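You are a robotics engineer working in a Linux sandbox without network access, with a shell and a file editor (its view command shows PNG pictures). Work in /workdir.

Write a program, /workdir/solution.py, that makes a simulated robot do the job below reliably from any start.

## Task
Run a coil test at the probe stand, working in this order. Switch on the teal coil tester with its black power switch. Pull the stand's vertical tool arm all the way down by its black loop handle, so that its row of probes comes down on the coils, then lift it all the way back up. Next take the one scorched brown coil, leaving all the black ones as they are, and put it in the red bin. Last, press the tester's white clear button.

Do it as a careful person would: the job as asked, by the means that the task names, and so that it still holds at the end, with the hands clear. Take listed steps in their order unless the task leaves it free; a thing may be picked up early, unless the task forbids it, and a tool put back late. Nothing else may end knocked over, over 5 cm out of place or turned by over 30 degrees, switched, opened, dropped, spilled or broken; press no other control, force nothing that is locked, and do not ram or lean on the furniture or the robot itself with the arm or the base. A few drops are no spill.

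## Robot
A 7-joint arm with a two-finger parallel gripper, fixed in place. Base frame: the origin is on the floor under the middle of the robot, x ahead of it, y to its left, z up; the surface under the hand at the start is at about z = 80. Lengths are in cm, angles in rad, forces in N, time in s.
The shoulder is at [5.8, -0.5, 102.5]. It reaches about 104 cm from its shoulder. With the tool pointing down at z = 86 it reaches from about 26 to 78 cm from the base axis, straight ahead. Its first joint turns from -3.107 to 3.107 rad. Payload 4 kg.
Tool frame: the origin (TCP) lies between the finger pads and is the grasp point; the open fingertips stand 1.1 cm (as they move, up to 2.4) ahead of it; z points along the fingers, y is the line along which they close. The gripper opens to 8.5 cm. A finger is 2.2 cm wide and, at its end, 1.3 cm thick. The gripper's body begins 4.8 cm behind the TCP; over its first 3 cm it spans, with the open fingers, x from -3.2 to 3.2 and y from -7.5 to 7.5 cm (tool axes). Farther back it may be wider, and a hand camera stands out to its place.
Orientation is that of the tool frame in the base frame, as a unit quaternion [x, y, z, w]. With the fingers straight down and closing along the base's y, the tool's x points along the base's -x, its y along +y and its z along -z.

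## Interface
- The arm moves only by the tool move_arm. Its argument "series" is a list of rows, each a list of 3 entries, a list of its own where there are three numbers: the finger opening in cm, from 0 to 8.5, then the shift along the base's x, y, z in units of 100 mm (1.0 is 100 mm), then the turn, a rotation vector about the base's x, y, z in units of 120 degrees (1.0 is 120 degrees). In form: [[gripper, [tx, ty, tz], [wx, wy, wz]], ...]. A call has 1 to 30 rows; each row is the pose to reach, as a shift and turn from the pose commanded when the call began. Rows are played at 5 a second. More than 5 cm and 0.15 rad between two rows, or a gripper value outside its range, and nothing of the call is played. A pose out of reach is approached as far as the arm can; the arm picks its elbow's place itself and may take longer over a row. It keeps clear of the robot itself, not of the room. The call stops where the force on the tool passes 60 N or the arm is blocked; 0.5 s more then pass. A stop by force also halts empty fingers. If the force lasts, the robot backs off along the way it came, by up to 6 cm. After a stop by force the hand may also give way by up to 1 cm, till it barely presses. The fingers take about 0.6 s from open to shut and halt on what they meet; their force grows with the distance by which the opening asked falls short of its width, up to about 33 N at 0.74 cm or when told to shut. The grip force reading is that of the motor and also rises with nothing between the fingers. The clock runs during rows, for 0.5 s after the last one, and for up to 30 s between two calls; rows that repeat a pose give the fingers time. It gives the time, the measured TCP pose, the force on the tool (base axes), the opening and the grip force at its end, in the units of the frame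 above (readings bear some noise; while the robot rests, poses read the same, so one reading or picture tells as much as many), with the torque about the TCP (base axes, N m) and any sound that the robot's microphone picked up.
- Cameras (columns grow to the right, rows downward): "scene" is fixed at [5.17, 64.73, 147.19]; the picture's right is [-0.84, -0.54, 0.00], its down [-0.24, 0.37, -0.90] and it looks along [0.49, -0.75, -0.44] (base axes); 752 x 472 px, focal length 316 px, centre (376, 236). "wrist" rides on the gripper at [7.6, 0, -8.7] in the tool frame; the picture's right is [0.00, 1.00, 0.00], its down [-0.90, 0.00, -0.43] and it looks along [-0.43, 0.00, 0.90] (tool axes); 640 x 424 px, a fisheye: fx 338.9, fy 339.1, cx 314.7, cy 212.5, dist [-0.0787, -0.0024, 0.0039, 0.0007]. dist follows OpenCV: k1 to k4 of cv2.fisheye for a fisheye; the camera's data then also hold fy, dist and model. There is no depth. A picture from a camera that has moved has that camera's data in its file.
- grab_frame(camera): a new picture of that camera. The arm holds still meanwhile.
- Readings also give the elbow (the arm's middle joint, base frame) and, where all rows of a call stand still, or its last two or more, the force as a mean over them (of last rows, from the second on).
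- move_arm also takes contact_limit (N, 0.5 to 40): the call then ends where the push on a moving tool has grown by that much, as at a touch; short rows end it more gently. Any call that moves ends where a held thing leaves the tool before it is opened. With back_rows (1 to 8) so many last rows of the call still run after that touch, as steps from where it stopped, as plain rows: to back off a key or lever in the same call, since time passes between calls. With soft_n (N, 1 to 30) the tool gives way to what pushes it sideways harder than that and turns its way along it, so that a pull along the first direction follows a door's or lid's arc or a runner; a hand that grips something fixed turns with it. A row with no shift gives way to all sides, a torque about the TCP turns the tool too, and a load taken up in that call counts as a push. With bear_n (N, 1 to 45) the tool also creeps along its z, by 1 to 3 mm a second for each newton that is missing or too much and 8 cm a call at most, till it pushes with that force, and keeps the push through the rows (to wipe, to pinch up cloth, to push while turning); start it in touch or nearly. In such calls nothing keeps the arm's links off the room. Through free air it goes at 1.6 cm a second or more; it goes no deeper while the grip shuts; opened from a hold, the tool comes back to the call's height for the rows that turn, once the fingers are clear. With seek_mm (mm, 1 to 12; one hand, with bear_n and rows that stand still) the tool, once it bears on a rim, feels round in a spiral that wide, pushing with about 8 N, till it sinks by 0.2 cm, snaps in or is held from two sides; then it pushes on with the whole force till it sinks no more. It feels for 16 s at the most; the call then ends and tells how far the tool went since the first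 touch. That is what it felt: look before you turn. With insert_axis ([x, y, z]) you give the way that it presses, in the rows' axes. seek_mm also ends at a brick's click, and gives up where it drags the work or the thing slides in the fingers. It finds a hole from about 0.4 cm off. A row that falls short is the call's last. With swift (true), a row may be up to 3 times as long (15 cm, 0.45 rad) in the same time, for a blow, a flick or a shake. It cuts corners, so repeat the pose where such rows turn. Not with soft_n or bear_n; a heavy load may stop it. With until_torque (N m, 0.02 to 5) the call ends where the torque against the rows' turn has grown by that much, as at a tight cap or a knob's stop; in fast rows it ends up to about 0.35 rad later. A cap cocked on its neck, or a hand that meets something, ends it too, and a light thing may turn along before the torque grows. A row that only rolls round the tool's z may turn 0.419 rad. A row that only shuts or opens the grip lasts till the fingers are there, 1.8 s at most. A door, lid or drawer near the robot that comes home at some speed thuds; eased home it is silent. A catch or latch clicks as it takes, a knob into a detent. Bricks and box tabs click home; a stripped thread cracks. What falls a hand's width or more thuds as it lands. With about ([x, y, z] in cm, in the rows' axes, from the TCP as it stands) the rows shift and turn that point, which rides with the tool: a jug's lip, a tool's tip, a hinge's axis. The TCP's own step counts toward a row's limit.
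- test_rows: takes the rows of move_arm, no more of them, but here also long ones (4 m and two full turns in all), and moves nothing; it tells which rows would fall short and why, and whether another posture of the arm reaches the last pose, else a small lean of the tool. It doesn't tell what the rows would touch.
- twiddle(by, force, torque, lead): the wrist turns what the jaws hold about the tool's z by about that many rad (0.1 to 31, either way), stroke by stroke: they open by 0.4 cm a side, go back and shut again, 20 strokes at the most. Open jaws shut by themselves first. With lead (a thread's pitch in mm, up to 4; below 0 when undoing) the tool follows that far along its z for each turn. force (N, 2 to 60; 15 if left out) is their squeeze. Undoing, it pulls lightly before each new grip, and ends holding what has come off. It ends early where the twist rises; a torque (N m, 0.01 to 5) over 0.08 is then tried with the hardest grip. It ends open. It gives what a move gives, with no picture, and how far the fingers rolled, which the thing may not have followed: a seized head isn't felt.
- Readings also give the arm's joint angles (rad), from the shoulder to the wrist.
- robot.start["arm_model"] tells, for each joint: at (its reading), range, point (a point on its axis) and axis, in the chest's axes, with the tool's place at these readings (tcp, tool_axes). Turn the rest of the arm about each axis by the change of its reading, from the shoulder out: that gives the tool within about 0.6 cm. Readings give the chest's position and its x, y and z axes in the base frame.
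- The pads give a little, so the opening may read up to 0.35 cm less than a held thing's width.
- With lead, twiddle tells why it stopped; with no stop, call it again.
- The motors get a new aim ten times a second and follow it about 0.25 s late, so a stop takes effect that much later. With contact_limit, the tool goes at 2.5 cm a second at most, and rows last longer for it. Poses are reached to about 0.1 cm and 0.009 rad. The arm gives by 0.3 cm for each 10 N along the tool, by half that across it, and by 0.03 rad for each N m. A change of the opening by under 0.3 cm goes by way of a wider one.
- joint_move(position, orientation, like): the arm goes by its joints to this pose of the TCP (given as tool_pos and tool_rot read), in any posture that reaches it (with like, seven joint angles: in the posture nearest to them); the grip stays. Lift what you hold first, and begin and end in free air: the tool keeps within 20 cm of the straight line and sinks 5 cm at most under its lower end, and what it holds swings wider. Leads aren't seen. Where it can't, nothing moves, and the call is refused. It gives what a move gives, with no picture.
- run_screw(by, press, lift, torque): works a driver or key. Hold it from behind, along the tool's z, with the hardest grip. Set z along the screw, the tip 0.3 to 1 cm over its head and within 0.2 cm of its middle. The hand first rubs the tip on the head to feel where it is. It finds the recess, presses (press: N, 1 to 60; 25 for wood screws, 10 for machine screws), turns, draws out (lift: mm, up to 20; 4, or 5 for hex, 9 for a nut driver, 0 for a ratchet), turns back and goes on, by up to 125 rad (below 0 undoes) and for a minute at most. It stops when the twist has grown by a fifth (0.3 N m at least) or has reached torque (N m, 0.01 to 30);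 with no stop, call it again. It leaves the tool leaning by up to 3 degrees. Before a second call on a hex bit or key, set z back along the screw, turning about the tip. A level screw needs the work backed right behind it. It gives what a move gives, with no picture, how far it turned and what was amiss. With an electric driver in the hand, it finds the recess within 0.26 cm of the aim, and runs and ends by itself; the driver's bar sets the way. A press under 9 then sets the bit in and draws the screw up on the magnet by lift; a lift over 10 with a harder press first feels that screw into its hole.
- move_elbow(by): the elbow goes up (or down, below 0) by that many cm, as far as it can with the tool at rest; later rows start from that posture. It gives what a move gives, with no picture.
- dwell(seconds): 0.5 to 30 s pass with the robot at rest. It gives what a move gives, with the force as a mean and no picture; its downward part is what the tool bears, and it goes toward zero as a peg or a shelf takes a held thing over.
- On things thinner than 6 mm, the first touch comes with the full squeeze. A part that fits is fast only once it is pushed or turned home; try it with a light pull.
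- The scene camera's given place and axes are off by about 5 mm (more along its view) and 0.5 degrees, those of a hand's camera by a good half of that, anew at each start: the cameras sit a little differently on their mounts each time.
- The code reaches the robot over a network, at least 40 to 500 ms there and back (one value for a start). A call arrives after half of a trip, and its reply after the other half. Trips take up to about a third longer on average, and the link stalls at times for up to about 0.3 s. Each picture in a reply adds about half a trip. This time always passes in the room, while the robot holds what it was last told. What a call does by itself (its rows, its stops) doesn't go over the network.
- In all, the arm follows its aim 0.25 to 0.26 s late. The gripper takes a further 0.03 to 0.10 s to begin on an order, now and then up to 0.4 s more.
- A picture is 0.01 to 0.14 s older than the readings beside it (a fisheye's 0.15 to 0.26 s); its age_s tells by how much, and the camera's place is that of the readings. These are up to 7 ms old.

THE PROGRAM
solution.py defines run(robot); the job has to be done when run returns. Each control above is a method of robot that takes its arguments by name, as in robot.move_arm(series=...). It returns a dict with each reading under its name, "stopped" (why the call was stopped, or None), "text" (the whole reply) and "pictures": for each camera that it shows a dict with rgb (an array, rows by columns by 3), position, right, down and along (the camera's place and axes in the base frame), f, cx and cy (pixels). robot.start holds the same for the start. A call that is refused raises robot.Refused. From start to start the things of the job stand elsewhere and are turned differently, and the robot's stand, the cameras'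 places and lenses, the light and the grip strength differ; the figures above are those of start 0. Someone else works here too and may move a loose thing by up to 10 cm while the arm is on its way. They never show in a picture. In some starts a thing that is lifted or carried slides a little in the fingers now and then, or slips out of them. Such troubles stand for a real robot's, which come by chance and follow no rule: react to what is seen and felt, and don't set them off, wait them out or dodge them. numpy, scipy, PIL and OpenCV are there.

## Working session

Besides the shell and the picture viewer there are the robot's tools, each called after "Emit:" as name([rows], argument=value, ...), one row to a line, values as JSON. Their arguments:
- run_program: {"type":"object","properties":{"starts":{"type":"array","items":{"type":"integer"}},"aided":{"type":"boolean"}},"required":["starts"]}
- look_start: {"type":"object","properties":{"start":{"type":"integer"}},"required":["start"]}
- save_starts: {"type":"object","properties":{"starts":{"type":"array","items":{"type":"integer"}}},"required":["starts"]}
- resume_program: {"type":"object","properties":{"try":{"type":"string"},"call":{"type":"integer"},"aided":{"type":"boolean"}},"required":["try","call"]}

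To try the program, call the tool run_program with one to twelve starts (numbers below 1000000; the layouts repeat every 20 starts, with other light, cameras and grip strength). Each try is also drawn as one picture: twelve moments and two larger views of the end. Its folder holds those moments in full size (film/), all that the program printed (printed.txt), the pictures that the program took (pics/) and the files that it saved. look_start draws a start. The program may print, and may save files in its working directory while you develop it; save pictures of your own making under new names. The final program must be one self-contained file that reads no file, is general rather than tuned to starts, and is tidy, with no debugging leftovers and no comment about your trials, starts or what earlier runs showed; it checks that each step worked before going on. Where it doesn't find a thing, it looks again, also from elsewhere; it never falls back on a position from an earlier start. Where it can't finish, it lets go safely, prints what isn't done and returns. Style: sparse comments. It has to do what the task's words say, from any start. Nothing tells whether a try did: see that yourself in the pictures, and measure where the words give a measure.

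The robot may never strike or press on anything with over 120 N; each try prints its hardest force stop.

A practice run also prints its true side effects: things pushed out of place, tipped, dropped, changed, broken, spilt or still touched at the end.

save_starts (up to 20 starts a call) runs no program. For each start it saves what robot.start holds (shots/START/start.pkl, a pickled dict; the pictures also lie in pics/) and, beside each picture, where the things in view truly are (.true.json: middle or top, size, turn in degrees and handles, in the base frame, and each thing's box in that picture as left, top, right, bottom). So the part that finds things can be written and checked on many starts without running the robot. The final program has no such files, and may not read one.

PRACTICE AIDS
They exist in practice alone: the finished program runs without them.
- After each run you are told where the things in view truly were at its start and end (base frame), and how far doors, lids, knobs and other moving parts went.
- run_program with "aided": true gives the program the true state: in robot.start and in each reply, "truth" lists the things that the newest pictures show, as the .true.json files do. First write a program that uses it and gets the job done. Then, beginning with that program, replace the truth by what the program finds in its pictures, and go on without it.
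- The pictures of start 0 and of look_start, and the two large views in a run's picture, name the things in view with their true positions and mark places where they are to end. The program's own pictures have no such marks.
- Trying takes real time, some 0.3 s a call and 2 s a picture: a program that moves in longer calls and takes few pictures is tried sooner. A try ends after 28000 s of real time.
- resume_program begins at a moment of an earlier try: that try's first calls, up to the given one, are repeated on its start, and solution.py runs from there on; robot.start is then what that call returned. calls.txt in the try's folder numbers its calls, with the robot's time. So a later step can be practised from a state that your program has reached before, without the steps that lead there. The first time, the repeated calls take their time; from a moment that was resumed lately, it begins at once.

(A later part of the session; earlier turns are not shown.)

View /workdir/v/a.png

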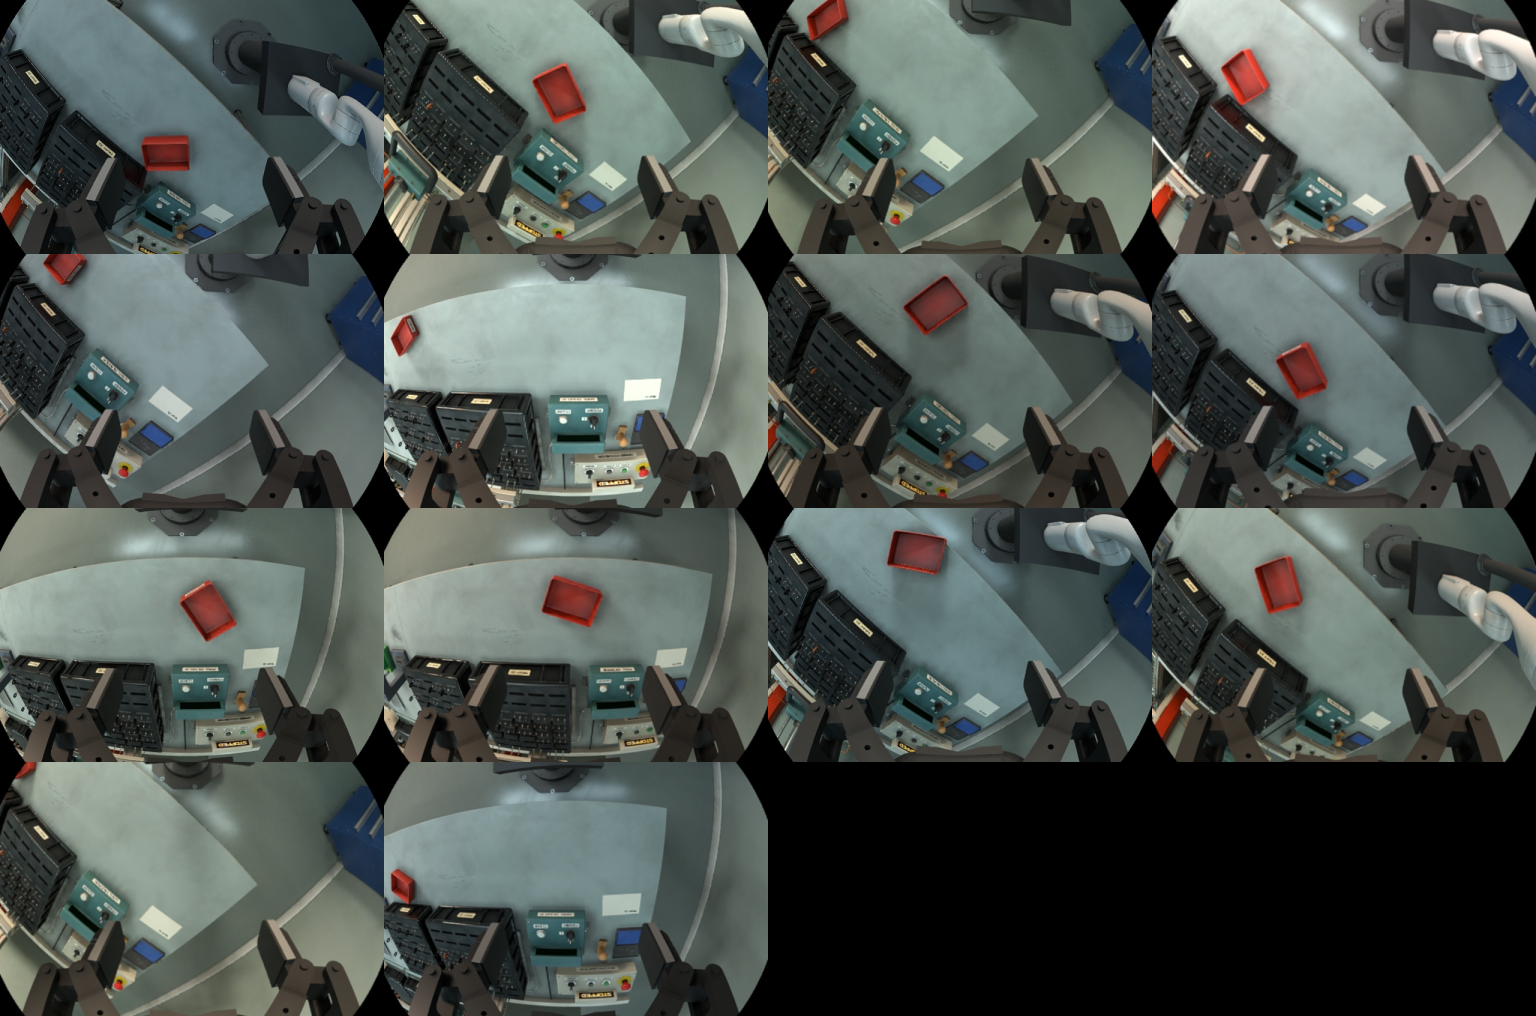

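View /workdir/v/b.png

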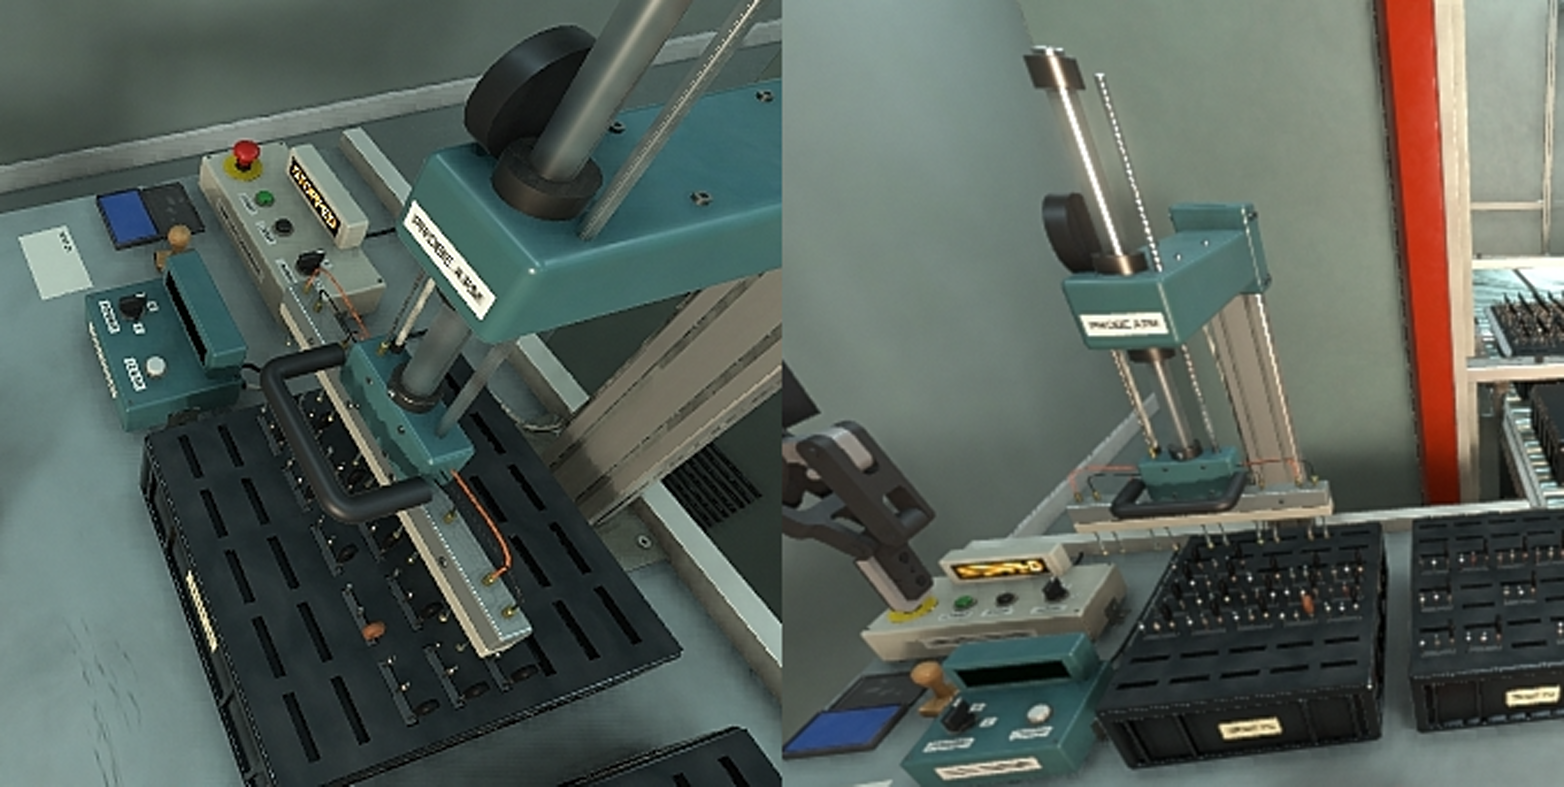

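```bash
cd /workdir; mkdir -p dev; cat > dev/lib.py <<'EOF'
import numpy as np, cv2, pickle
from scipy.spatial.transform import Rotation as Rot

def rz(a): return Rot.from_euler('z', a).as_matrix()
DOWN = np.diag([-1.0, 1.0, -1.0])
def ori(yaw, pitch=0.0, roll=0.0):
    """degrees; pitch tips the fingers towards the heading"""
    return (Rot.from_euler('z', yaw, degrees=True) * Rot.from_euler('y', -pitch, degrees=True)).as_matrix() @ DOWN @ Rot.from_euler('z', roll, degrees=True).as_matrix()

class Arm:
    def __init__(s, robot):
        s.r = robot; s.last = robot.start; s.grip = 8.5; s.n = 0; s.log=[]
        s.truth = {}
        s.take(robot.start)
    def take(s, rep):
        if 'tool_pos' in rep:
            s.last = rep
            s.p = np.array(rep['tool_pos'], float); s.R = Rot.from_quat(rep['tool_rot']).as_matrix()
        tr = rep.get('truth')
        if tr:
            for t in (tr if isinstance(tr, list) else tr.get('things', [])): s.truth[t['name']] = t
        return rep
    def rows(s, p, R, grip, step, turn):
        d = np.array(p, float) - s.p; w = Rot.from_matrix(R @ s.R.T).as_rotvec()
        n = max(1, int(np.ceil(max(np.linalg.norm(d) / step, np.linalg.norm(w) / turn))))
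        return [[float(grip), (d * k / n / 10).tolist(), (w * k / n / (2 * np.pi / 3)).tolist()] for k in range(1, n + 1)]
    def go(s, p=None, R=None, grip=None, step=4.0, turn=0.13, hold=0, **kw):
        p = s.p.copy() if p is None else p; R = s.R.copy() if R is None else R
        if grip is not None: s.grip = grip
        for _ in range(8):
            rows = s.rows(p, R, s.grip, step, turn); rows += [rows[-1]] * hold
            rep = s.take(s.r.move_arm(series=rows[:30], **kw))
            if rep['stopped'] or len(rows) <= 30: break
        print('go', np.round(p, 1), '->', np.round(s.p, 2), 'rerr %.3f' % Rot.from_matrix(R @ s.R.T).magnitude(), 'F', rep['contact_force'], 'T', rep['torque'], 'w', rep['grip_width'], rep['finger_force'], 'q', rep['joint angles'], rep['stopped'], [l for l in rep['text'].split('\n') if not l.startswith(('t:','tool_','contact_f','torque','grip_w','finger_f','joint a','elbow','chest'))])
        return rep
    def snap(s, name, cam='wrist'):
        rep = s.take(s.r.grab_frame(camera=cam)); pic = rep['pictures'][cam]
        pickle.dump(dict(pic, p=s.p, R=s.R, truth=dict(s.truth)), open(f'{name}_{cam}.pkl', 'wb'))
        cv2.imwrite(f'{name}_{cam}.png', pic['rgb'][..., ::-1])
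        return pic
EOF
cat > dev/e1.py <<'EOF'
def run(robot):
    a = Arm(robot)
    print(robot.start.get('truth'))
    T = a.truth
    sw = np.array(T['tester power switch']['centre']); h = np.array(T['vertical tool arm']['handles'][0]); c = np.array(T['coil part']['centre'])
    rep = a.go(sw + [-8, -4.5, 22], ori(0, 0)); print(rep['text'], rep.keys(), rep['pictures'].keys()); a.snap('a1')
    a.go(sw + [-2, -4.5, 9], ori(0, 0)); a.snap('a2')
    a.go(sw + [-2, 0, 6], ori(0, 0)); a.snap('a3'); a.snap('a3','scene')
    a.go(sw + [-8, 0, 22], ori(0, 0))
    a.go(c + [-22, 7, 18], ori(0, 30)); a.snap('a4'); a.snap('a4','scene')
    a.go(c + [-12, 0, 12], ori(0, 30)); a.snap('a5'); a.snap('a5','scene')
    a.go(c + [-8, 0, 9], ori(0, 40)); a.snap('a6'); a.snap('a6','scene')
    a.go(c + [-15, -8, 12], ori(30, 30)); a.snap('a7')
    a.go(c + [-15, 8, 12], ori(-30, 30)); a.snap('a8')
    a.go(h + [-12, 0, 4], ori(0, 45)); a.snap('a9'); a.snap('a9','scene')
EOF
cat dev/lib.py dev/e1.py > solution.py
```

```text
(no output)
```

Emit:
run_program(starts=[5], aided=true)

```text
start 5: the program ran to its end; ended at 23 s after 24 calls; force stops 0; side effects: none; picture: runs/002_start5/film.png
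truly, at the start (base frame, cm): tester power switch middle [61.2, 11.5, 88.1], turned to 0.0 degrees (shut 0.0, open 90.0); vertical tool arm middle [67.8, -22.9, 119.8], slid to 0.0 (shut 0.0, open 11.4); coil part middle [67.8, -29.9, 94.2], turned -90.0 degrees; reject bin middle [37.1, -44.4, 82.5], turned 134.0 degrees; tester clear button middle [61.2, 2.5, 87.1], slid to -0.0 (shut 0.0, open 0.4)
truly, at the end (base frame, cm): tester power switch middle [61.2, 11.5, 88.1], turned to 0.0 degrees (shut 0.0, open 90.0); vertical tool arm middle [67.8, -22.9, 119.8], slid to 0.0 (shut 0.0, open 11.4); coil part middle [67.8, -29.9, 94.2], turned -90.0 degrees; reject bin middle [37.1, -44.4, 82.5], turned 134.0 degrees; tester clear button middle [61.2, 2.5, 87.1], slid to -0.0 (shut 0.0, open 0.4); sixth test probe middle [68.4, -23.8, 108.0], slid to -0.0 (shut 0.0, open 0.6); fourth test probe middle [68.4, -17.7, 108.0], slid to -0.0 (shut 0.0, open 0.6); seventh test probe middle [68.4, -28.0, 108.0], slid to -0.0 (shut 0.0, open 0.6); third test probe middle [68.4, -15.8, 108.0], slid to -0.0 (shut 0.0, open 0.6); eighth test probe middle [68.4, -29.9, 108.0], slid to -0.0 (shut 0.0, open 0.6); second test probe middle [68.4, -11.6, 108.0], slid to -0.0 (shut 0.0, open 0.6); ninth test probe middle [68.4, -34.1, 108.0], slid to -0.0 (shut 0.0, open 0.6); first test probe middle [68.4, -9.7, 108.0], slid to -0.0 (shut 0.0, open 0.6); tenth test probe middle [68.4, -36.0, 108.0], slid to -0.0 (shut 0.0, open 0.6); coil part middle [68.4, -23.8, 94.1], turned -90.0 degrees; coil part middle [68.4, -17.7, 94.1], turned -90.0 degrees
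truly, parts that move: tester power switch turns from 0 (shut) to 90 (open) degrees: 0 at the start, 0 to 0 on the way, 0 at the end; vertical tool arm slides from 0 (shut) to 114 (open) mm: 0 at the start, 0 to 0 on the way, 0 at the end; tester clear button slides from 0 (shut) to 4 (open) mm: -0 at the start, -0 to -0 on the way, -0 at the end; infeed speed switch turns from 0 (shut) to 90 (open) degrees: 0 at the start, 0 to 0 on the way, 0 at the end; fifth test probe slides from 0 (shut) to 6 (open) mm: -0 at the start, -0 to -0 on the way, -0 at the end; sixth test probe slides from 0 (shut) to 6 (open) mm: -0 at the start, -0 to -0 on the way, -0 at the end; seventh test probe slides from 0 (shut) to 6 (open) mm: -0 at the start, -0 to -0 on the way, -0 at the end; infeed stop button slides from 0 (shut) to 4 (open) mm: -0 at the start, -0 to -0 on the way, -0 at the end
35]
joints allow a turn about the tool's z of: [0.0, -6.283]
chest position: [-0.0, -0.01, 102.47]
chest axes: [[1.0, 0.0, 0.0001], [0.0, 1.0, 0.0], [-0.0001, 0.0, 1.0]] dict_keys(['stopped', 'text', 't', 'tool_pos', 'tool_rot', 'contact_force', 'torque', 'grip_width', 'finger_force', 'joint angles', 'elbow', "joints allow a turn about the tool's z of", 'chest position', 'chest axes', 'truth', 'pictures']) dict_keys([])
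go [59.2  7.  97.1] -> [59.21  7.05 96.99] rerr 0.003 F [0.5, 0.1, 0.0] T [0.02, -0.02, -0.02] w 8.5 0.1 q [0.471, 0.646, 0.632, 1.29, -0.375, 1.326, -2.99] None ["joints allow a turn about the tool's z of: [0.349, -6.283]"]
go [59.2 11.5 94.1] -> [59.3  11.51 93.95] rerr 0.006 F [-0.2, 0.2, -1.4] T [0.01, 0.0, 0.0] w 8.5 0.0 q [0.576, 0.7, 0.681, 1.316, -0.438, 1.271, -3.021] None ["joints allow a turn about the tool's z of: [0.349, -6.283]"]
go [ 53.2  11.5 110.1] -> [ 53.15  11.51 110.18] rerr 0.008 F [0.4, 0.0, 0.1] T [-0.01, -0.02, 0.0] w 8.5 0.0 q [0.74, 0.499, 0.915, 1.175, -0.396, 1.637, -3.063] None ["joints allow a turn about the tool's z of: [0.0, -6.283]"]
go [ 45.8 -22.9 112.2] -> [ 45.99 -23.11 112.08] rerr 0.008 F [-0.5, 0.0, 0.5] T [0.06, 0.0, 0.01] w 8.5 0.0 q [0.3, 0.096, 1.178, 1.703, -0.538, 1.105, -2.105] None ["joints allow a turn about the tool's z of: [1.396, -5.236]"]
go [ 55.8 -29.9 106.2] -> [ 55.52 -29.82 106.39] rerr 0.003 F [-0.5, -1.1, -0.9] T [-0.01, -0.05, -0.03] w 8.5 0.1 q [-0.061, 0.497, 1.047, 1.508, -0.944, 1.197, -1.861] None ["joints allow a turn about the tool's z of: [1.222, -5.236]"]
go [ 59.8 -29.9 103.2] -> [ 59.99 -29.65 102.97] rerr 0.006 F [0.2, -0.3, 0.5] T [-0.01, 0.02, -0.01] w 8.5 0.0 q [-0.117, 0.529, 0.923, 1.651, -1.216, 1.007, -1.632] None ["joints allow a turn about the tool's z of: [1.396, -6.283]"]
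go [ 52.8 -37.9 106.2] -> [ 52.66 -38.13 106.4 ] rerr 0.005 F [0.5, 0.0, 0.1] T [-0.01, 0.02, 0.0] w 8.5 0.1 q [-0.581, 0.721, 0.813, 1.037, -1.009, 1.665, -1.388] None ["joints allow a turn about the tool's z of: [1.745, -4.712]"]
go [ 52.8 -21.9 106.2] -> [ 52.67 -21.95 106.17] rerr 0.006 F [0.6, -0.5, -1.0] T [0.03, -0.01, 0.04] w 8.5 0.2 q [0.67, 0.422, 1.504, 1.805, -0.702, 0.855, -2.602] None ["joints allow a turn about the tool's z of: [0.698, -6.283]"]
go [ 48.6 -22.8 120. ] -> [ 48.63 -22.59 120.01] rerr 0.007 F [0.2, 0.2, 0.0] T [0.01, -0.01, 0.01] w 8.5 0.0 q [1.114, 0.099, 2.107, 1.693, -0.799, 1.124, -1.944] None ["joints allow a turn about the tool's z of: [1.396, -5.061]"]
```

```bash
cd /workdir; ls runs/002_start5 runs/002_start5/*/ | head -80; head -c 3500 runs/002_start5/printed.txt; cat > dev/mont.py <<'EOF'
import sys,cv2,numpy as np
out=sys.argv[1]; cols=int(sys.argv[2]); sc=float(sys.argv[3])
ims=[cv2.imread(f) for f in sys.argv[4:]]
ims=[cv2.resize(i,None,fx=sc,fy=sc,interpolation=cv2.INTER_CUBIC if sc>1 else cv2.INTER_AREA) for i in ims]
H=max(i.shape[0] for i in ims);W=max(i.shape[1] for i in ims)
ims=[cv2.copyMakeBorder(i,0,H-i.shape[0],0,W-i.shape[1],cv2.BORDER_CONSTANT) for i in ims]
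while len(ims)%cols: ims.append(ims[0]*0)
cv2.imwrite(out,np.vstack([np.hstack(ims[k:k+cols]) for k in range(0,len(ims),cols)]))
EOF
cd runs/002_start5; python3 ../../dev/mont.py ../../v/a.png 2 1.2 a1_wrist.png a2_wrist.png a3_wrist.png a9_wrist.png;  python3 ../../dev/mont.py ../../v/b.png 2 1.2 a4_wrist.png a5_wrist.png a6_wrist.png a7_wrist.png a8_wrist.png a6_scene.png
```

```text
runs/002_start5:
a1_wrist.pkl
a1_wrist.png
a2_wrist.pkl
a2_wrist.png
a3_scene.pkl
a3_scene.png
a3_wrist.pkl
a3_wrist.png
a4_scene.pkl
a4_scene.png
a4_wrist.pkl
a4_wrist.png
a5_scene.pkl
a5_scene.png
a5_wrist.pkl
a5_wrist.png
a6_scene.pkl
a6_scene.png
a6_wrist.pkl
a6_wrist.png
a7_wrist.pkl
a7_wrist.png
a8_wrist.pkl
a8_wrist.png
a9_scene.pkl
a9_scene.png
a9_wrist.pkl
a9_wrist.png
calls.txt
film
film.png
pics
printed.txt
solution.py

runs/002_start5/film/:
00_0s.png
01_6s.png
02_6s.png
03_6s.png
04_11s.png
05_14s.png
06_14s.png
07_16s.png
08_23s.png
09_23s.png
10_23s.png
11_23s.png

runs/002_start5/pics/:
000_scene.json
000_scene.png
000_wrist.json
000_wrist.png
002_wrist.json
002_wrist.png
004_wrist.json
004_wrist.png
007_wrist.json
007_wrist.png
008_scene.json
008_scene.png
011_wrist.json
011_wrist.png
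012_scene.json
012_scene.png
014_wrist.json
014_wrist.png
015_scene.json
015_scene.png
017_wrist.json
017_wrist.png
018_scene.json
018_scene.png
020_wrist.json
020_wrist.png
022_wrist.json
022_wrist.png
025_wrist.json
[{'name': 'tester power switch', 'centre': [61.2, 11.5, 88.1], 'handles': [[61.2, 11.5, 88.6]], 'moves': 'turns', 'axis': [0.0, 0.0, -1.0], 'pivot': [61.2, 11.5, 86.5], 'now': 0.0, 'shut_open': [0.0, 90.0]}, {'name': 'vertical tool arm', 'centre': [67.8, -22.9, 119.8], 'handles': [[60.6, -22.8, 116.0]], 'moves': 'slides', 'axis': [0.0, 0.0, -1.0], 'now': 0.0, 'shut_open': [0.0, 11.4]}, {'name': 'coil part', 'centre': [67.8, -29.9, 94.2], 'size': [4.6, 1.7, 6.7], 'yaw': -90.0, 'tilt': 13, 'foot_top_z': [90.7, 97.6]}, {'name': 'reject bin', 'centre': [37.1, -44.4, 82.5], 'size': [10.0, 14.0, 5.0], 'yaw': 134.0, 'tilt': 0, 'foot_top_z': [80.0, 85.0]}, {'name': 'tester clear button', 'centre': [61.2, 2.5, 87.1], 'handles': [[61.2, 2.5, 87.6]], 'moves': 'slides', 'axis': [0.0, 0.0, -1.0], 'now': -0.0, 'shut_open': [0.0, 0.4]}]
go [ 53.2   7.  110.1] -> [ 53.16   6.99 110.27] rerr 0.005 F [-0.2, 0.0, -0.2] T [0.02, -0.02, -0.01] w 8.5 0.0 q [0.548, 0.436, 0.681, 1.192, -0.267, 1.602, -3.065] None ["joints allow a turn about the tool's z of: [0.0, -6.283]"]
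t: 2.5
tool_pos: [53.16, 6.99, 110.27]
tool_rot: [0.001, 1.0, -0.002, -0.001]
contact_force: [-0.2, 0.0, -0.2]
torque: [0.02, -0.02, -0.01]
grip_width: 8.5
finger_force: 0.0
joint angles: [0.548, 0.436, 0.681, 1.192, -0.267, 1.602, -3.065]
elbow: [21.63, 9.11, 140.35]
joints allow a turn about the tool's z of: [0.0, -6.283]
chest position: [-0.0, -0.01, 102.47]
chest axes: [[1.0, 0.0, 0.0001], [0.0, 1.0, 0.0], [-0.0001, 0.0, 1.0]] dict_keys(['stopped', 'text', 't', 'tool_pos', 'tool_rot', 'contact_force', 'torque', 'grip_width', 'finger_force', 'joint angles', 'elbow', "joints allow a turn about the tool's z of", 'chest position', 'chest axes', 'truth', 'pictures']) dict_keys([])
go [59.2  7.  97.1] -> [59.21  7.05 96.99] rerr 0.003 F [0.5, 0.1, 0.0] T [0.02, -0.02, -0.02] w 8.5 0.1 q [0.471, 0.646, 0.632, 1.29, -0.375, 1.326, -2.99] None ["joints allow a turn about the tool's z of: [0.349, -6.283]"]
go [59.2 11.5 94.1] -> [59.3  11.51 93.95] rerr 0.006 F [-0.2, 0.2, -1.4] T [0.01, 0.0, 0.0] w 8.5 0.0 q [0.576, 0.7, 0.681, 1.316, -0.438, 1.271, -3.021] None ["joints allow a turn about the tool's z of: [0.349, -6.283]"]
go [ 53.2  11.5 110.1] -> [ 53.15  11.51 110.18] rerr 0.008 F [0.4, 0.0, 0.1] T [-0.01, -0.02, 0.0] w 8.5 0.0 q [0.74, 0.499, 0.915, 1.175, -0.396, 1.637, -3.063] None ["joints allow a turn about the tool's z of: [0.0, -6.283]"]
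go [ 45.8 -22.9 112.2] -> [ 45.99 -23.11 112.08] rerr 0.008 F [-0.5, 0.0, 0.5] T [0.06, 0.0, 0.01] w 8.5 0.0 q [0.3, 0.096, 1.178, 1.703, -0.538, 1.105, -2.105] None ["joints allow a turn about the tool's z of: [1.396, -5.236]"]
go [ 55.8 -29.9 106.2] -> [ 55.52 -29.82 106.39] rerr 0.003 F [-0.5, -1.1, -0.9] T [-0.01, -0.05, -0.03] w 8.5 0.1 q [-0.061, 0.497, 1.047, 1.508, -0.944, 1.197, -1.861] None ["joints allow a turn about the tool's z of: [1.222, -5.236]"]
go [ 59.8 -29.9 103.2] -> [ 59.99 -29.65 102.97] rerr 0.006 F [0.2, -0.3, 0.5] T [-0.01, 0.02, -0.01] w 8.5 0.0 q [-0.117, 0.529, 0.923, 1.651, -1.216, 1.007, -1.632] None ["joints allow a turn about the tool's z of: [1.396, -6.283]"]
go [ 52.8 -37.9 106.2] -> [ 52.66 -38.13 106.4 ] rerr 0.005 F [0.5, 0.0, 0.1] T [-0.01, 0.02, 0.0] w 8.5 0.1 q [-0.581, 0.721, 0.813, 1.037, -1.009, 1.665, -1.388] None ["joints allow a turn about the tool's z of: [1.745, -4.712]"]
go [ 52.8 -21.9 106.2] -> [ 52.67 -21.95 106.17] rerr 0.006 F [0.6, -0.5, -1.0] T [0.03, -0.01, 0.04] w 8.5 0.2 q [0.67, 0.422, 1.504
```

View /workdir/v/a.png

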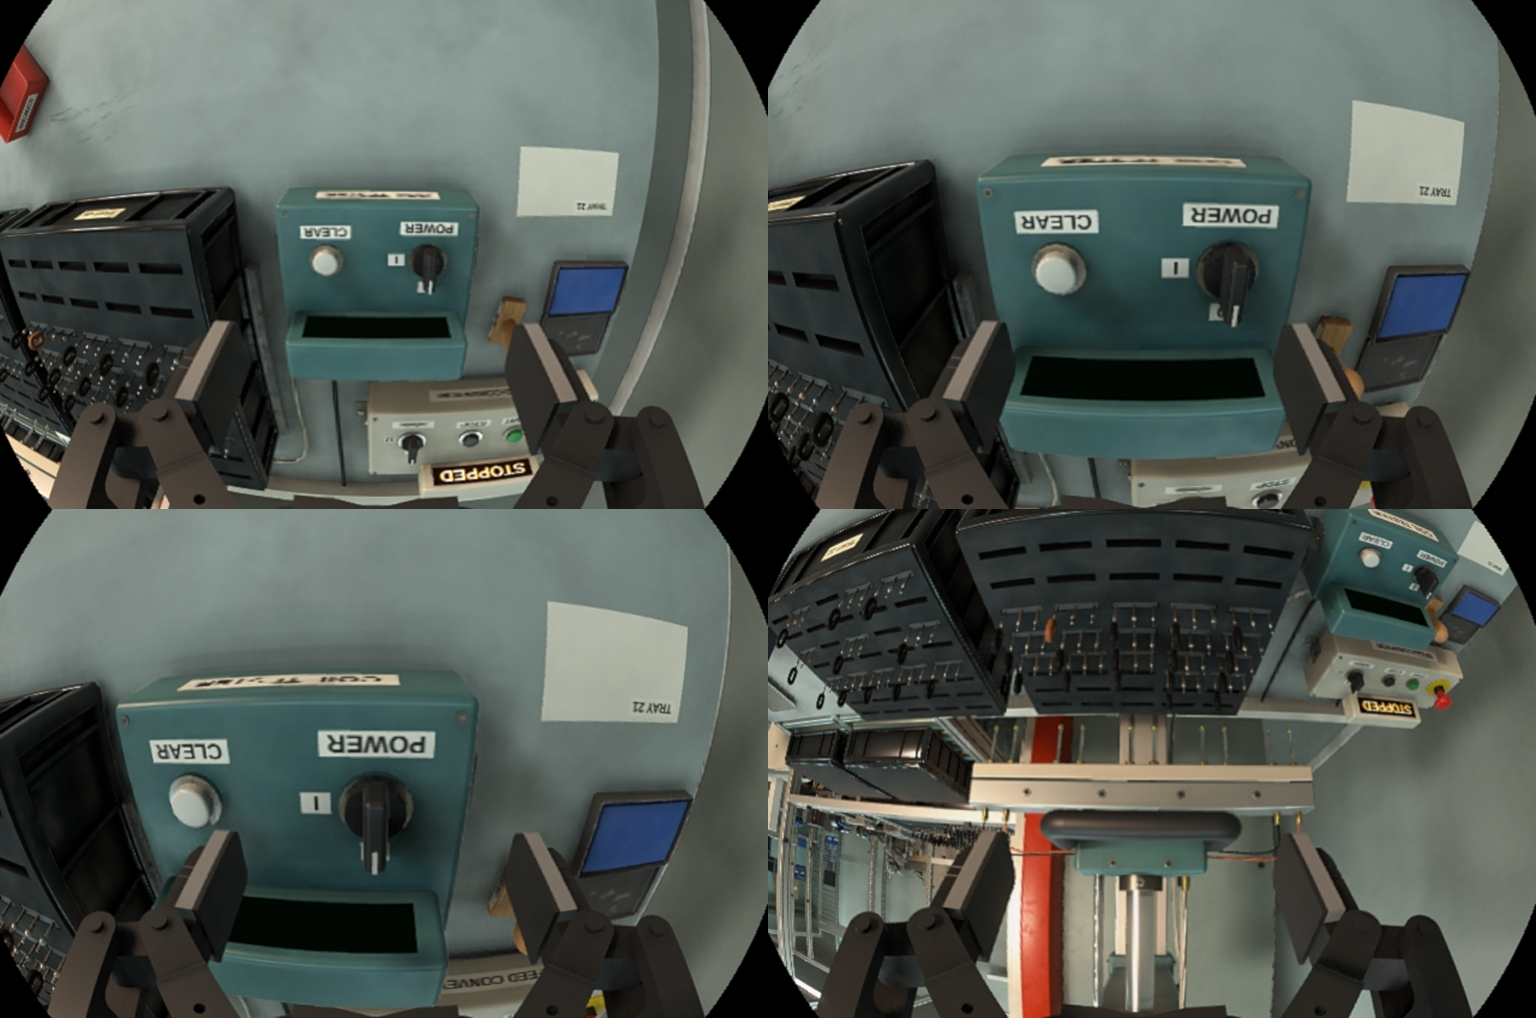

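View /workdir/v/b.png

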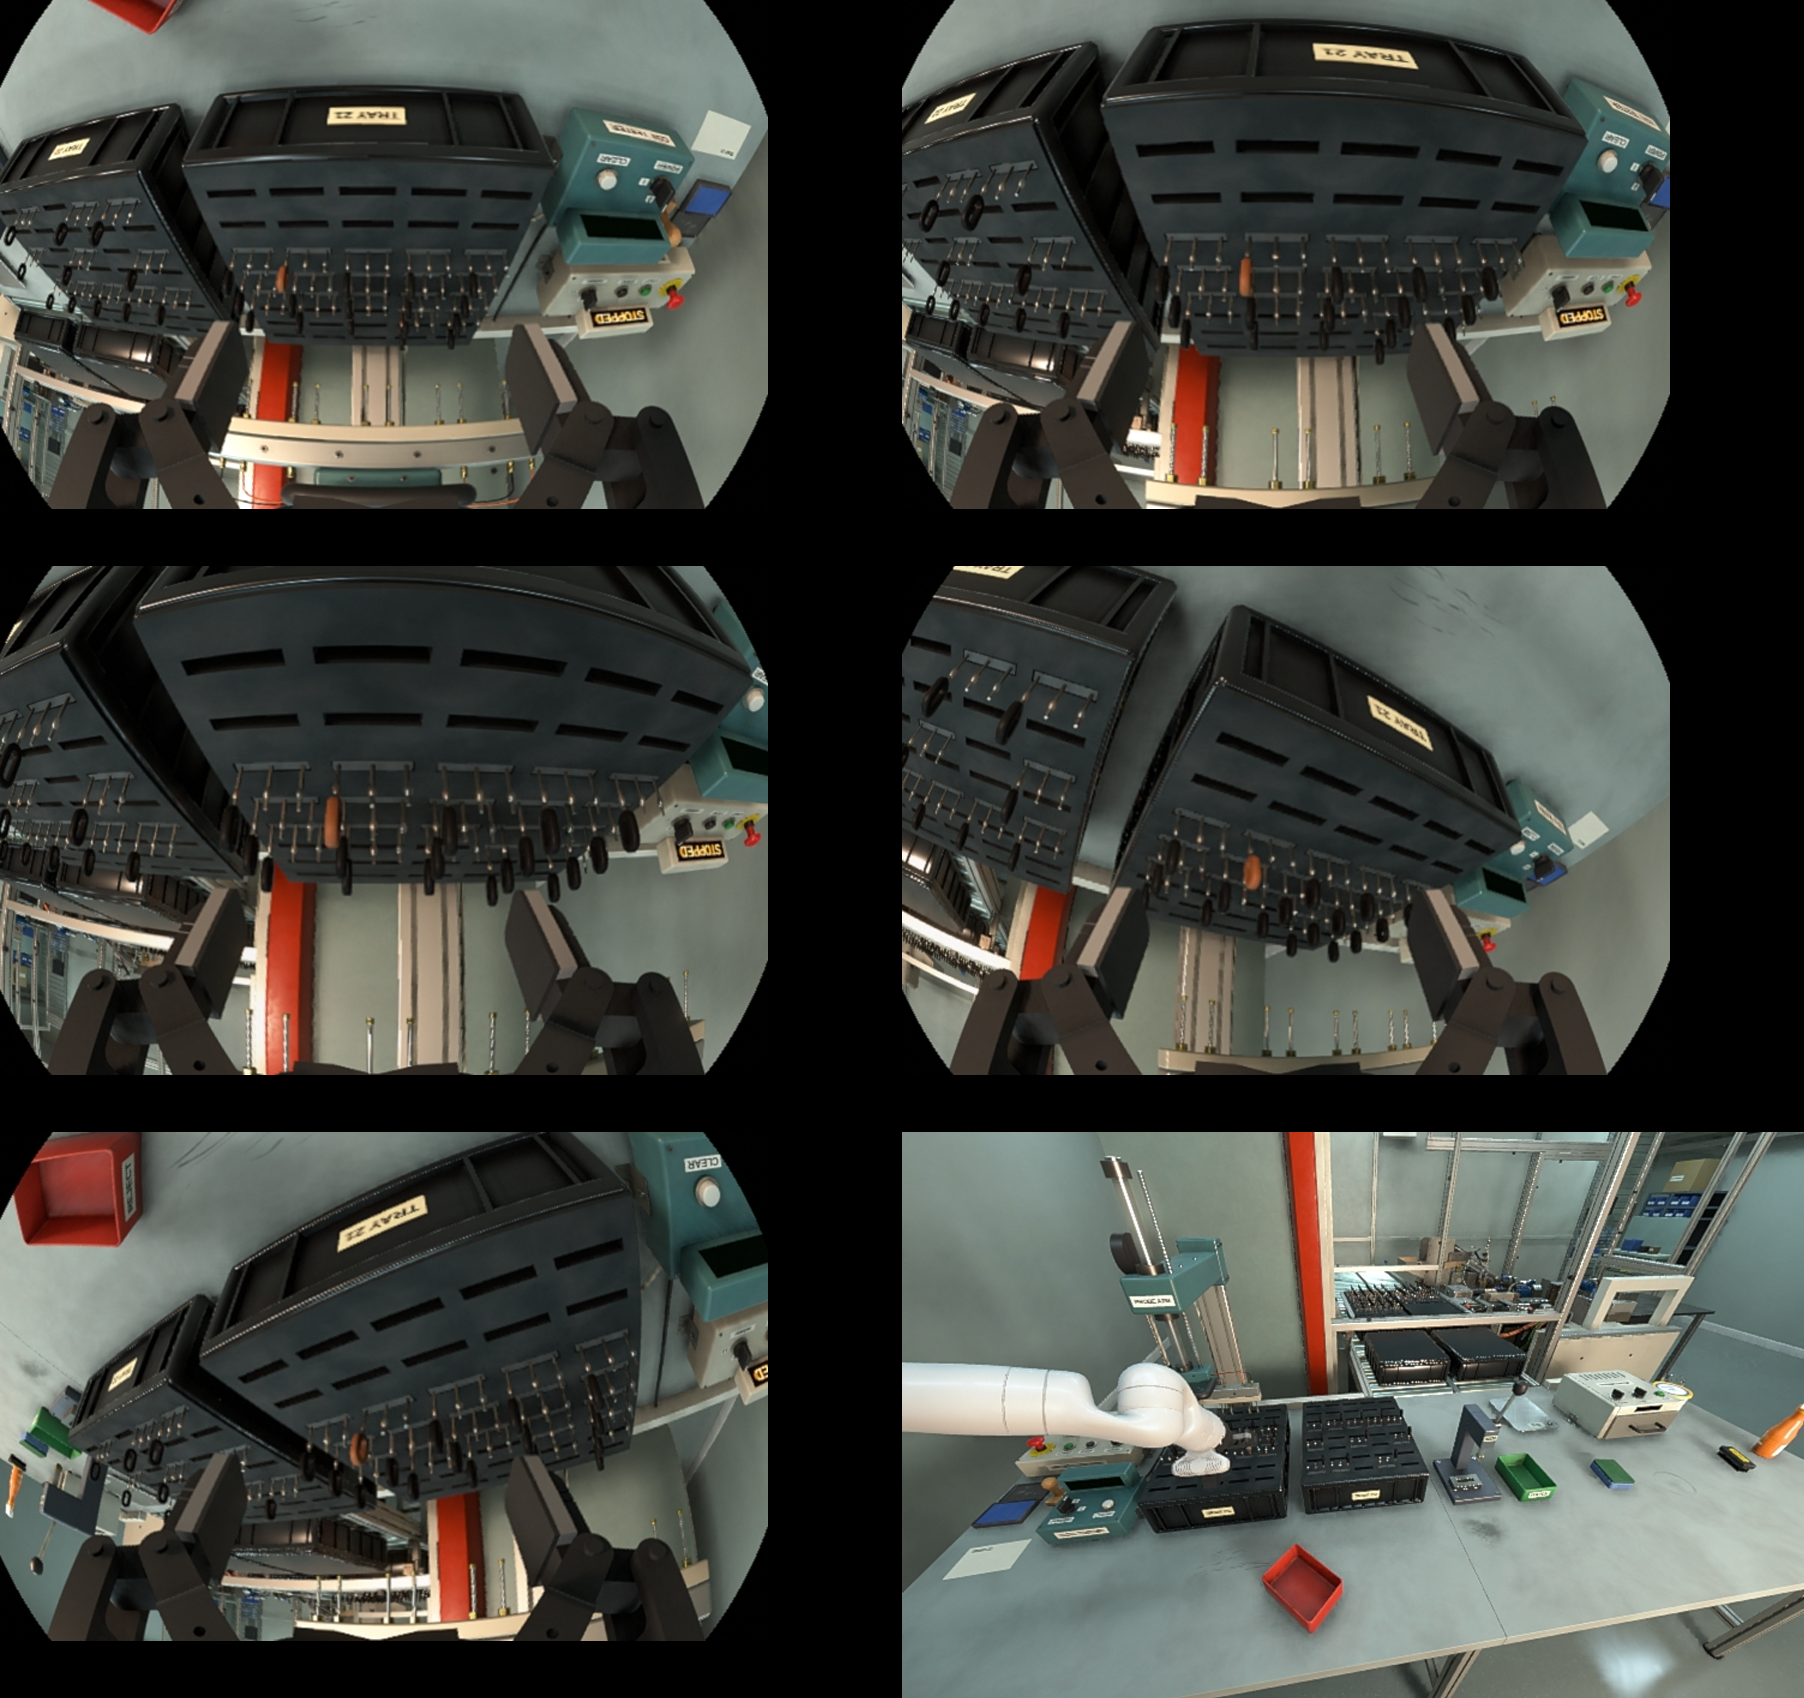

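```bash
cd /workdir; cat > dev/cam.py <<'EOF'
import numpy as np, cv2, pickle
def axes(c): return np.array([c['right'], c['down'], c['along']], float)
def project(c, P):
    q = (np.asarray(P, float) - c['position']) @ axes(c).T
    if c.get('model') == 'fisheye':
        r = np.hypot(q[..., 0], q[..., 1]) + 1e-9; th = np.arctan2(r, q[..., 2]); k = c['dist']
        d = th * (1 + k[0]*th**2 + k[1]*th**4 + k[2]*th**6 + k[3]*th**8) / r
    else: d = 1 / q[..., 2]
    return np.stack([c['cx'] + c['f'] * q[..., 0] * d, c['cy'] + c.get('fy', c['f']) * q[..., 1] * d], -1)
def ray(c, uv):
    uv = np.asarray(uv, float); x = (uv[..., 0] - c['cx']) / c['f']; y = (uv[..., 1] - c['cy']) / c.get('fy', c['f'])
    if c.get('model') == 'fisheye':
        d = np.hypot(x, y) + 1e-9; th = d.copy(); k = c['dist']
        for _ in range(12): th = d / (1 + k[0]*th**2 + k[1]*th**4 + k[2]*th**6 + k[3]*th**8)
        v = np.stack([x / d * np.sin(th), y / d * np.sin(th), np.cos(th)], -1)
    else: v = np.stack([x, y, np.ones_like(x)], -1)
    v = v @ axes(c); return v / np.linalg.norm(v, axis=-1, keepdims=True)
def tri(obs):
    A = np.zeros((3, 3)); b = np.zeros(3)
    for c, uv in obs:
        d = ray(c, uv); M = np.eye(3) - np.outer(d, d); A += M; b += M @ c['position']
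    P = np.linalg.solve(A, b); return P, [np.round(project(c, P) - uv, 1) for c, uv in obs]
def load(f): return pickle.load(open(f, 'rb'))
def ortho(c, o, ex, ey, w, h, res, gam=1.0, grid=1.0):
    """plane view: origin o (centre), ex right, ey down; grid ticks"""
    xs = np.arange(-w/2, w/2, 1/res); ys = np.arange(-h/2, h/2, 1/res)
    P = np.array(o) + xs[None, :, None] * np.array(ex) + ys[:, None, None] * np.array(ey)
    uv = project(c, P).astype(np.float32)
    im = cv2.remap(c['rgb'][..., ::-1].copy(), uv[..., 0], uv[..., 1], cv2.INTER_CUBIC)
    im = (255 * (im / 255.) ** gam).astype(np.uint8)
    if grid:
        for x in np.arange(-(w//2//grid)*grid, w/2, grid):
            for y in np.arange(-(h//2//grid)*grid, h/2, grid):
                cv2.circle(im, (int(round((x + w/2) * res)), int(round((y + h/2) * res))), 3 if x == 0 and y == 0 else 1, (0, 255, 255) if x==0 or y==0 else (0,255,0), -1)
    return im
EOF
cat > /tmp/t.py <<'EOF'
import sys; sys.path.insert(0,'dev')
from cam import *
C={k:load(f'runs/002_start5/{k}_wrist.pkl') for k in 'a1 a4 a5 a6 a7 a8 a9'.split()}
obs=[]
for k,c in C.items():
    r=c['rgb'].astype(float); m=((r[...,0]>1.5*r[...,1])&(r[...,0]>60)).astype(np.uint8)
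    n,l,st,ce=cv2.connectedComponentsWithStats(m)
    g=project(c,[67.5,-31.6,96.5]); i=1+np.argmin(np.linalg.norm(ce[1:]-g,axis=1)+100*(st[1:,4]<15)); print(k,g,ce[i],st[i], r[l==i].mean(0)); obs.append((c,ce[i]))
P,e=tri(obs); print(P,e)
ims=[ortho(C[k],[67.8,-30,95],[0,-1,0],[0,0,-1],12,9,50,.6) for k in ['a6','a5']]
ims2=[ortho(C[k],[67.8,P[1],95],[1,0,0],[0,0,-1],12,9,50,.6) for k in ['a8','a1']]
cv2.imwrite('v/a.png',np.vstack([np.hstack(ims),np.hstack(ims2)]))
EOF
python3 /tmp/t.py
```

```text
a1 [ 29.68004257 288.01255422] [ 31.5 286. ] [ 29 285   6   3   8] [78.125 49.    33.75 ]
a4 [239.49276593 236.98401241] [234.22608696 231.49565217] [231 222   9  20 115] [127.36521739  74.47826087  46.27826087]
a5 [290.68466264 235.62235487] [285.71111111 229.57407407] [281 215  10  30 270] [126.36666667  72.5         43.62592593]
a6 [282.52636358 219.50999546] [275.70422535 212.48826291] [269 192  13  41 426] [122.5915493   69.60798122  41.65258216]
a7 [295.03206748 260.55026694] [292.03498542 254.47521866] [284 240  16  29 343] [126.37609329  70.16909621  40.26530612]
a8 [302.18325732 267.85326776] [297.14130435 264.58152174] [291 252  14  24 184] [108.08695652  63.66847826  39.95652174]
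a9 [237.58418799 104.91552846] [234.0754717  100.29245283] [230  91   9  18 106] [110.79245283  65.21698113  40.25471698]
[ 67.50583855 -32.06566826  95.91484073] [array([-1.4, -0.8]), array([2. , 1.1]), array([-0.6, -0.3]), array([-0.2, -1.6]), array([-1.5, -0.9]), array([ 1. , -1.3]), array([0.4, 1.1])]
```

View /workdir/v/a.png

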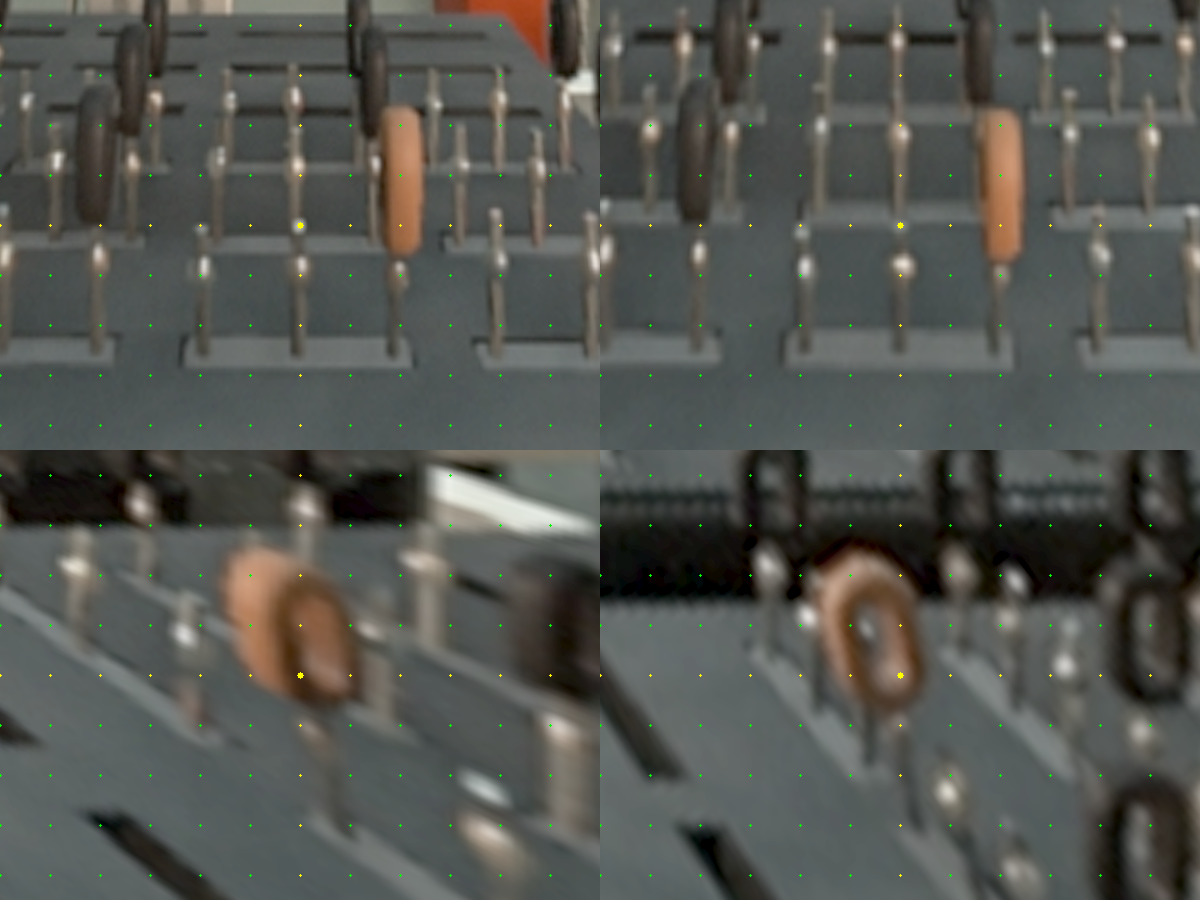

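```bash
cd /workdir; cat > /tmp/t.py <<'EOF'
import sys; sys.path.insert(0,'dev')
from cam import *
C={k:load(f'runs/002_start5/{k}_wrist.pkl') for k in 'a1 a2 a3 a4 a5 a6 a7 a8 a9'.split()}
ims=[ortho(C[k],[61.2,7,86.5],[0,-1,0],[-1,0,0],24,22,30,.8) for k in ['a1','a2']]
ims2=[ortho(C['a9'],[60.6,-22.8,116],[0,-1,0],[0,0,-1],36,33,20,.8), ortho(C['a4'],[68.4,-22.9,92.2],[0,-1,0],[-1,0,0],48,44,15,.6,2)]
cv2.imwrite('v/a.png',np.vstack([np.hstack(ims),np.hstack(ims2)]))
EOF
python3 /tmp/t.py
```

```text
(no output)
```

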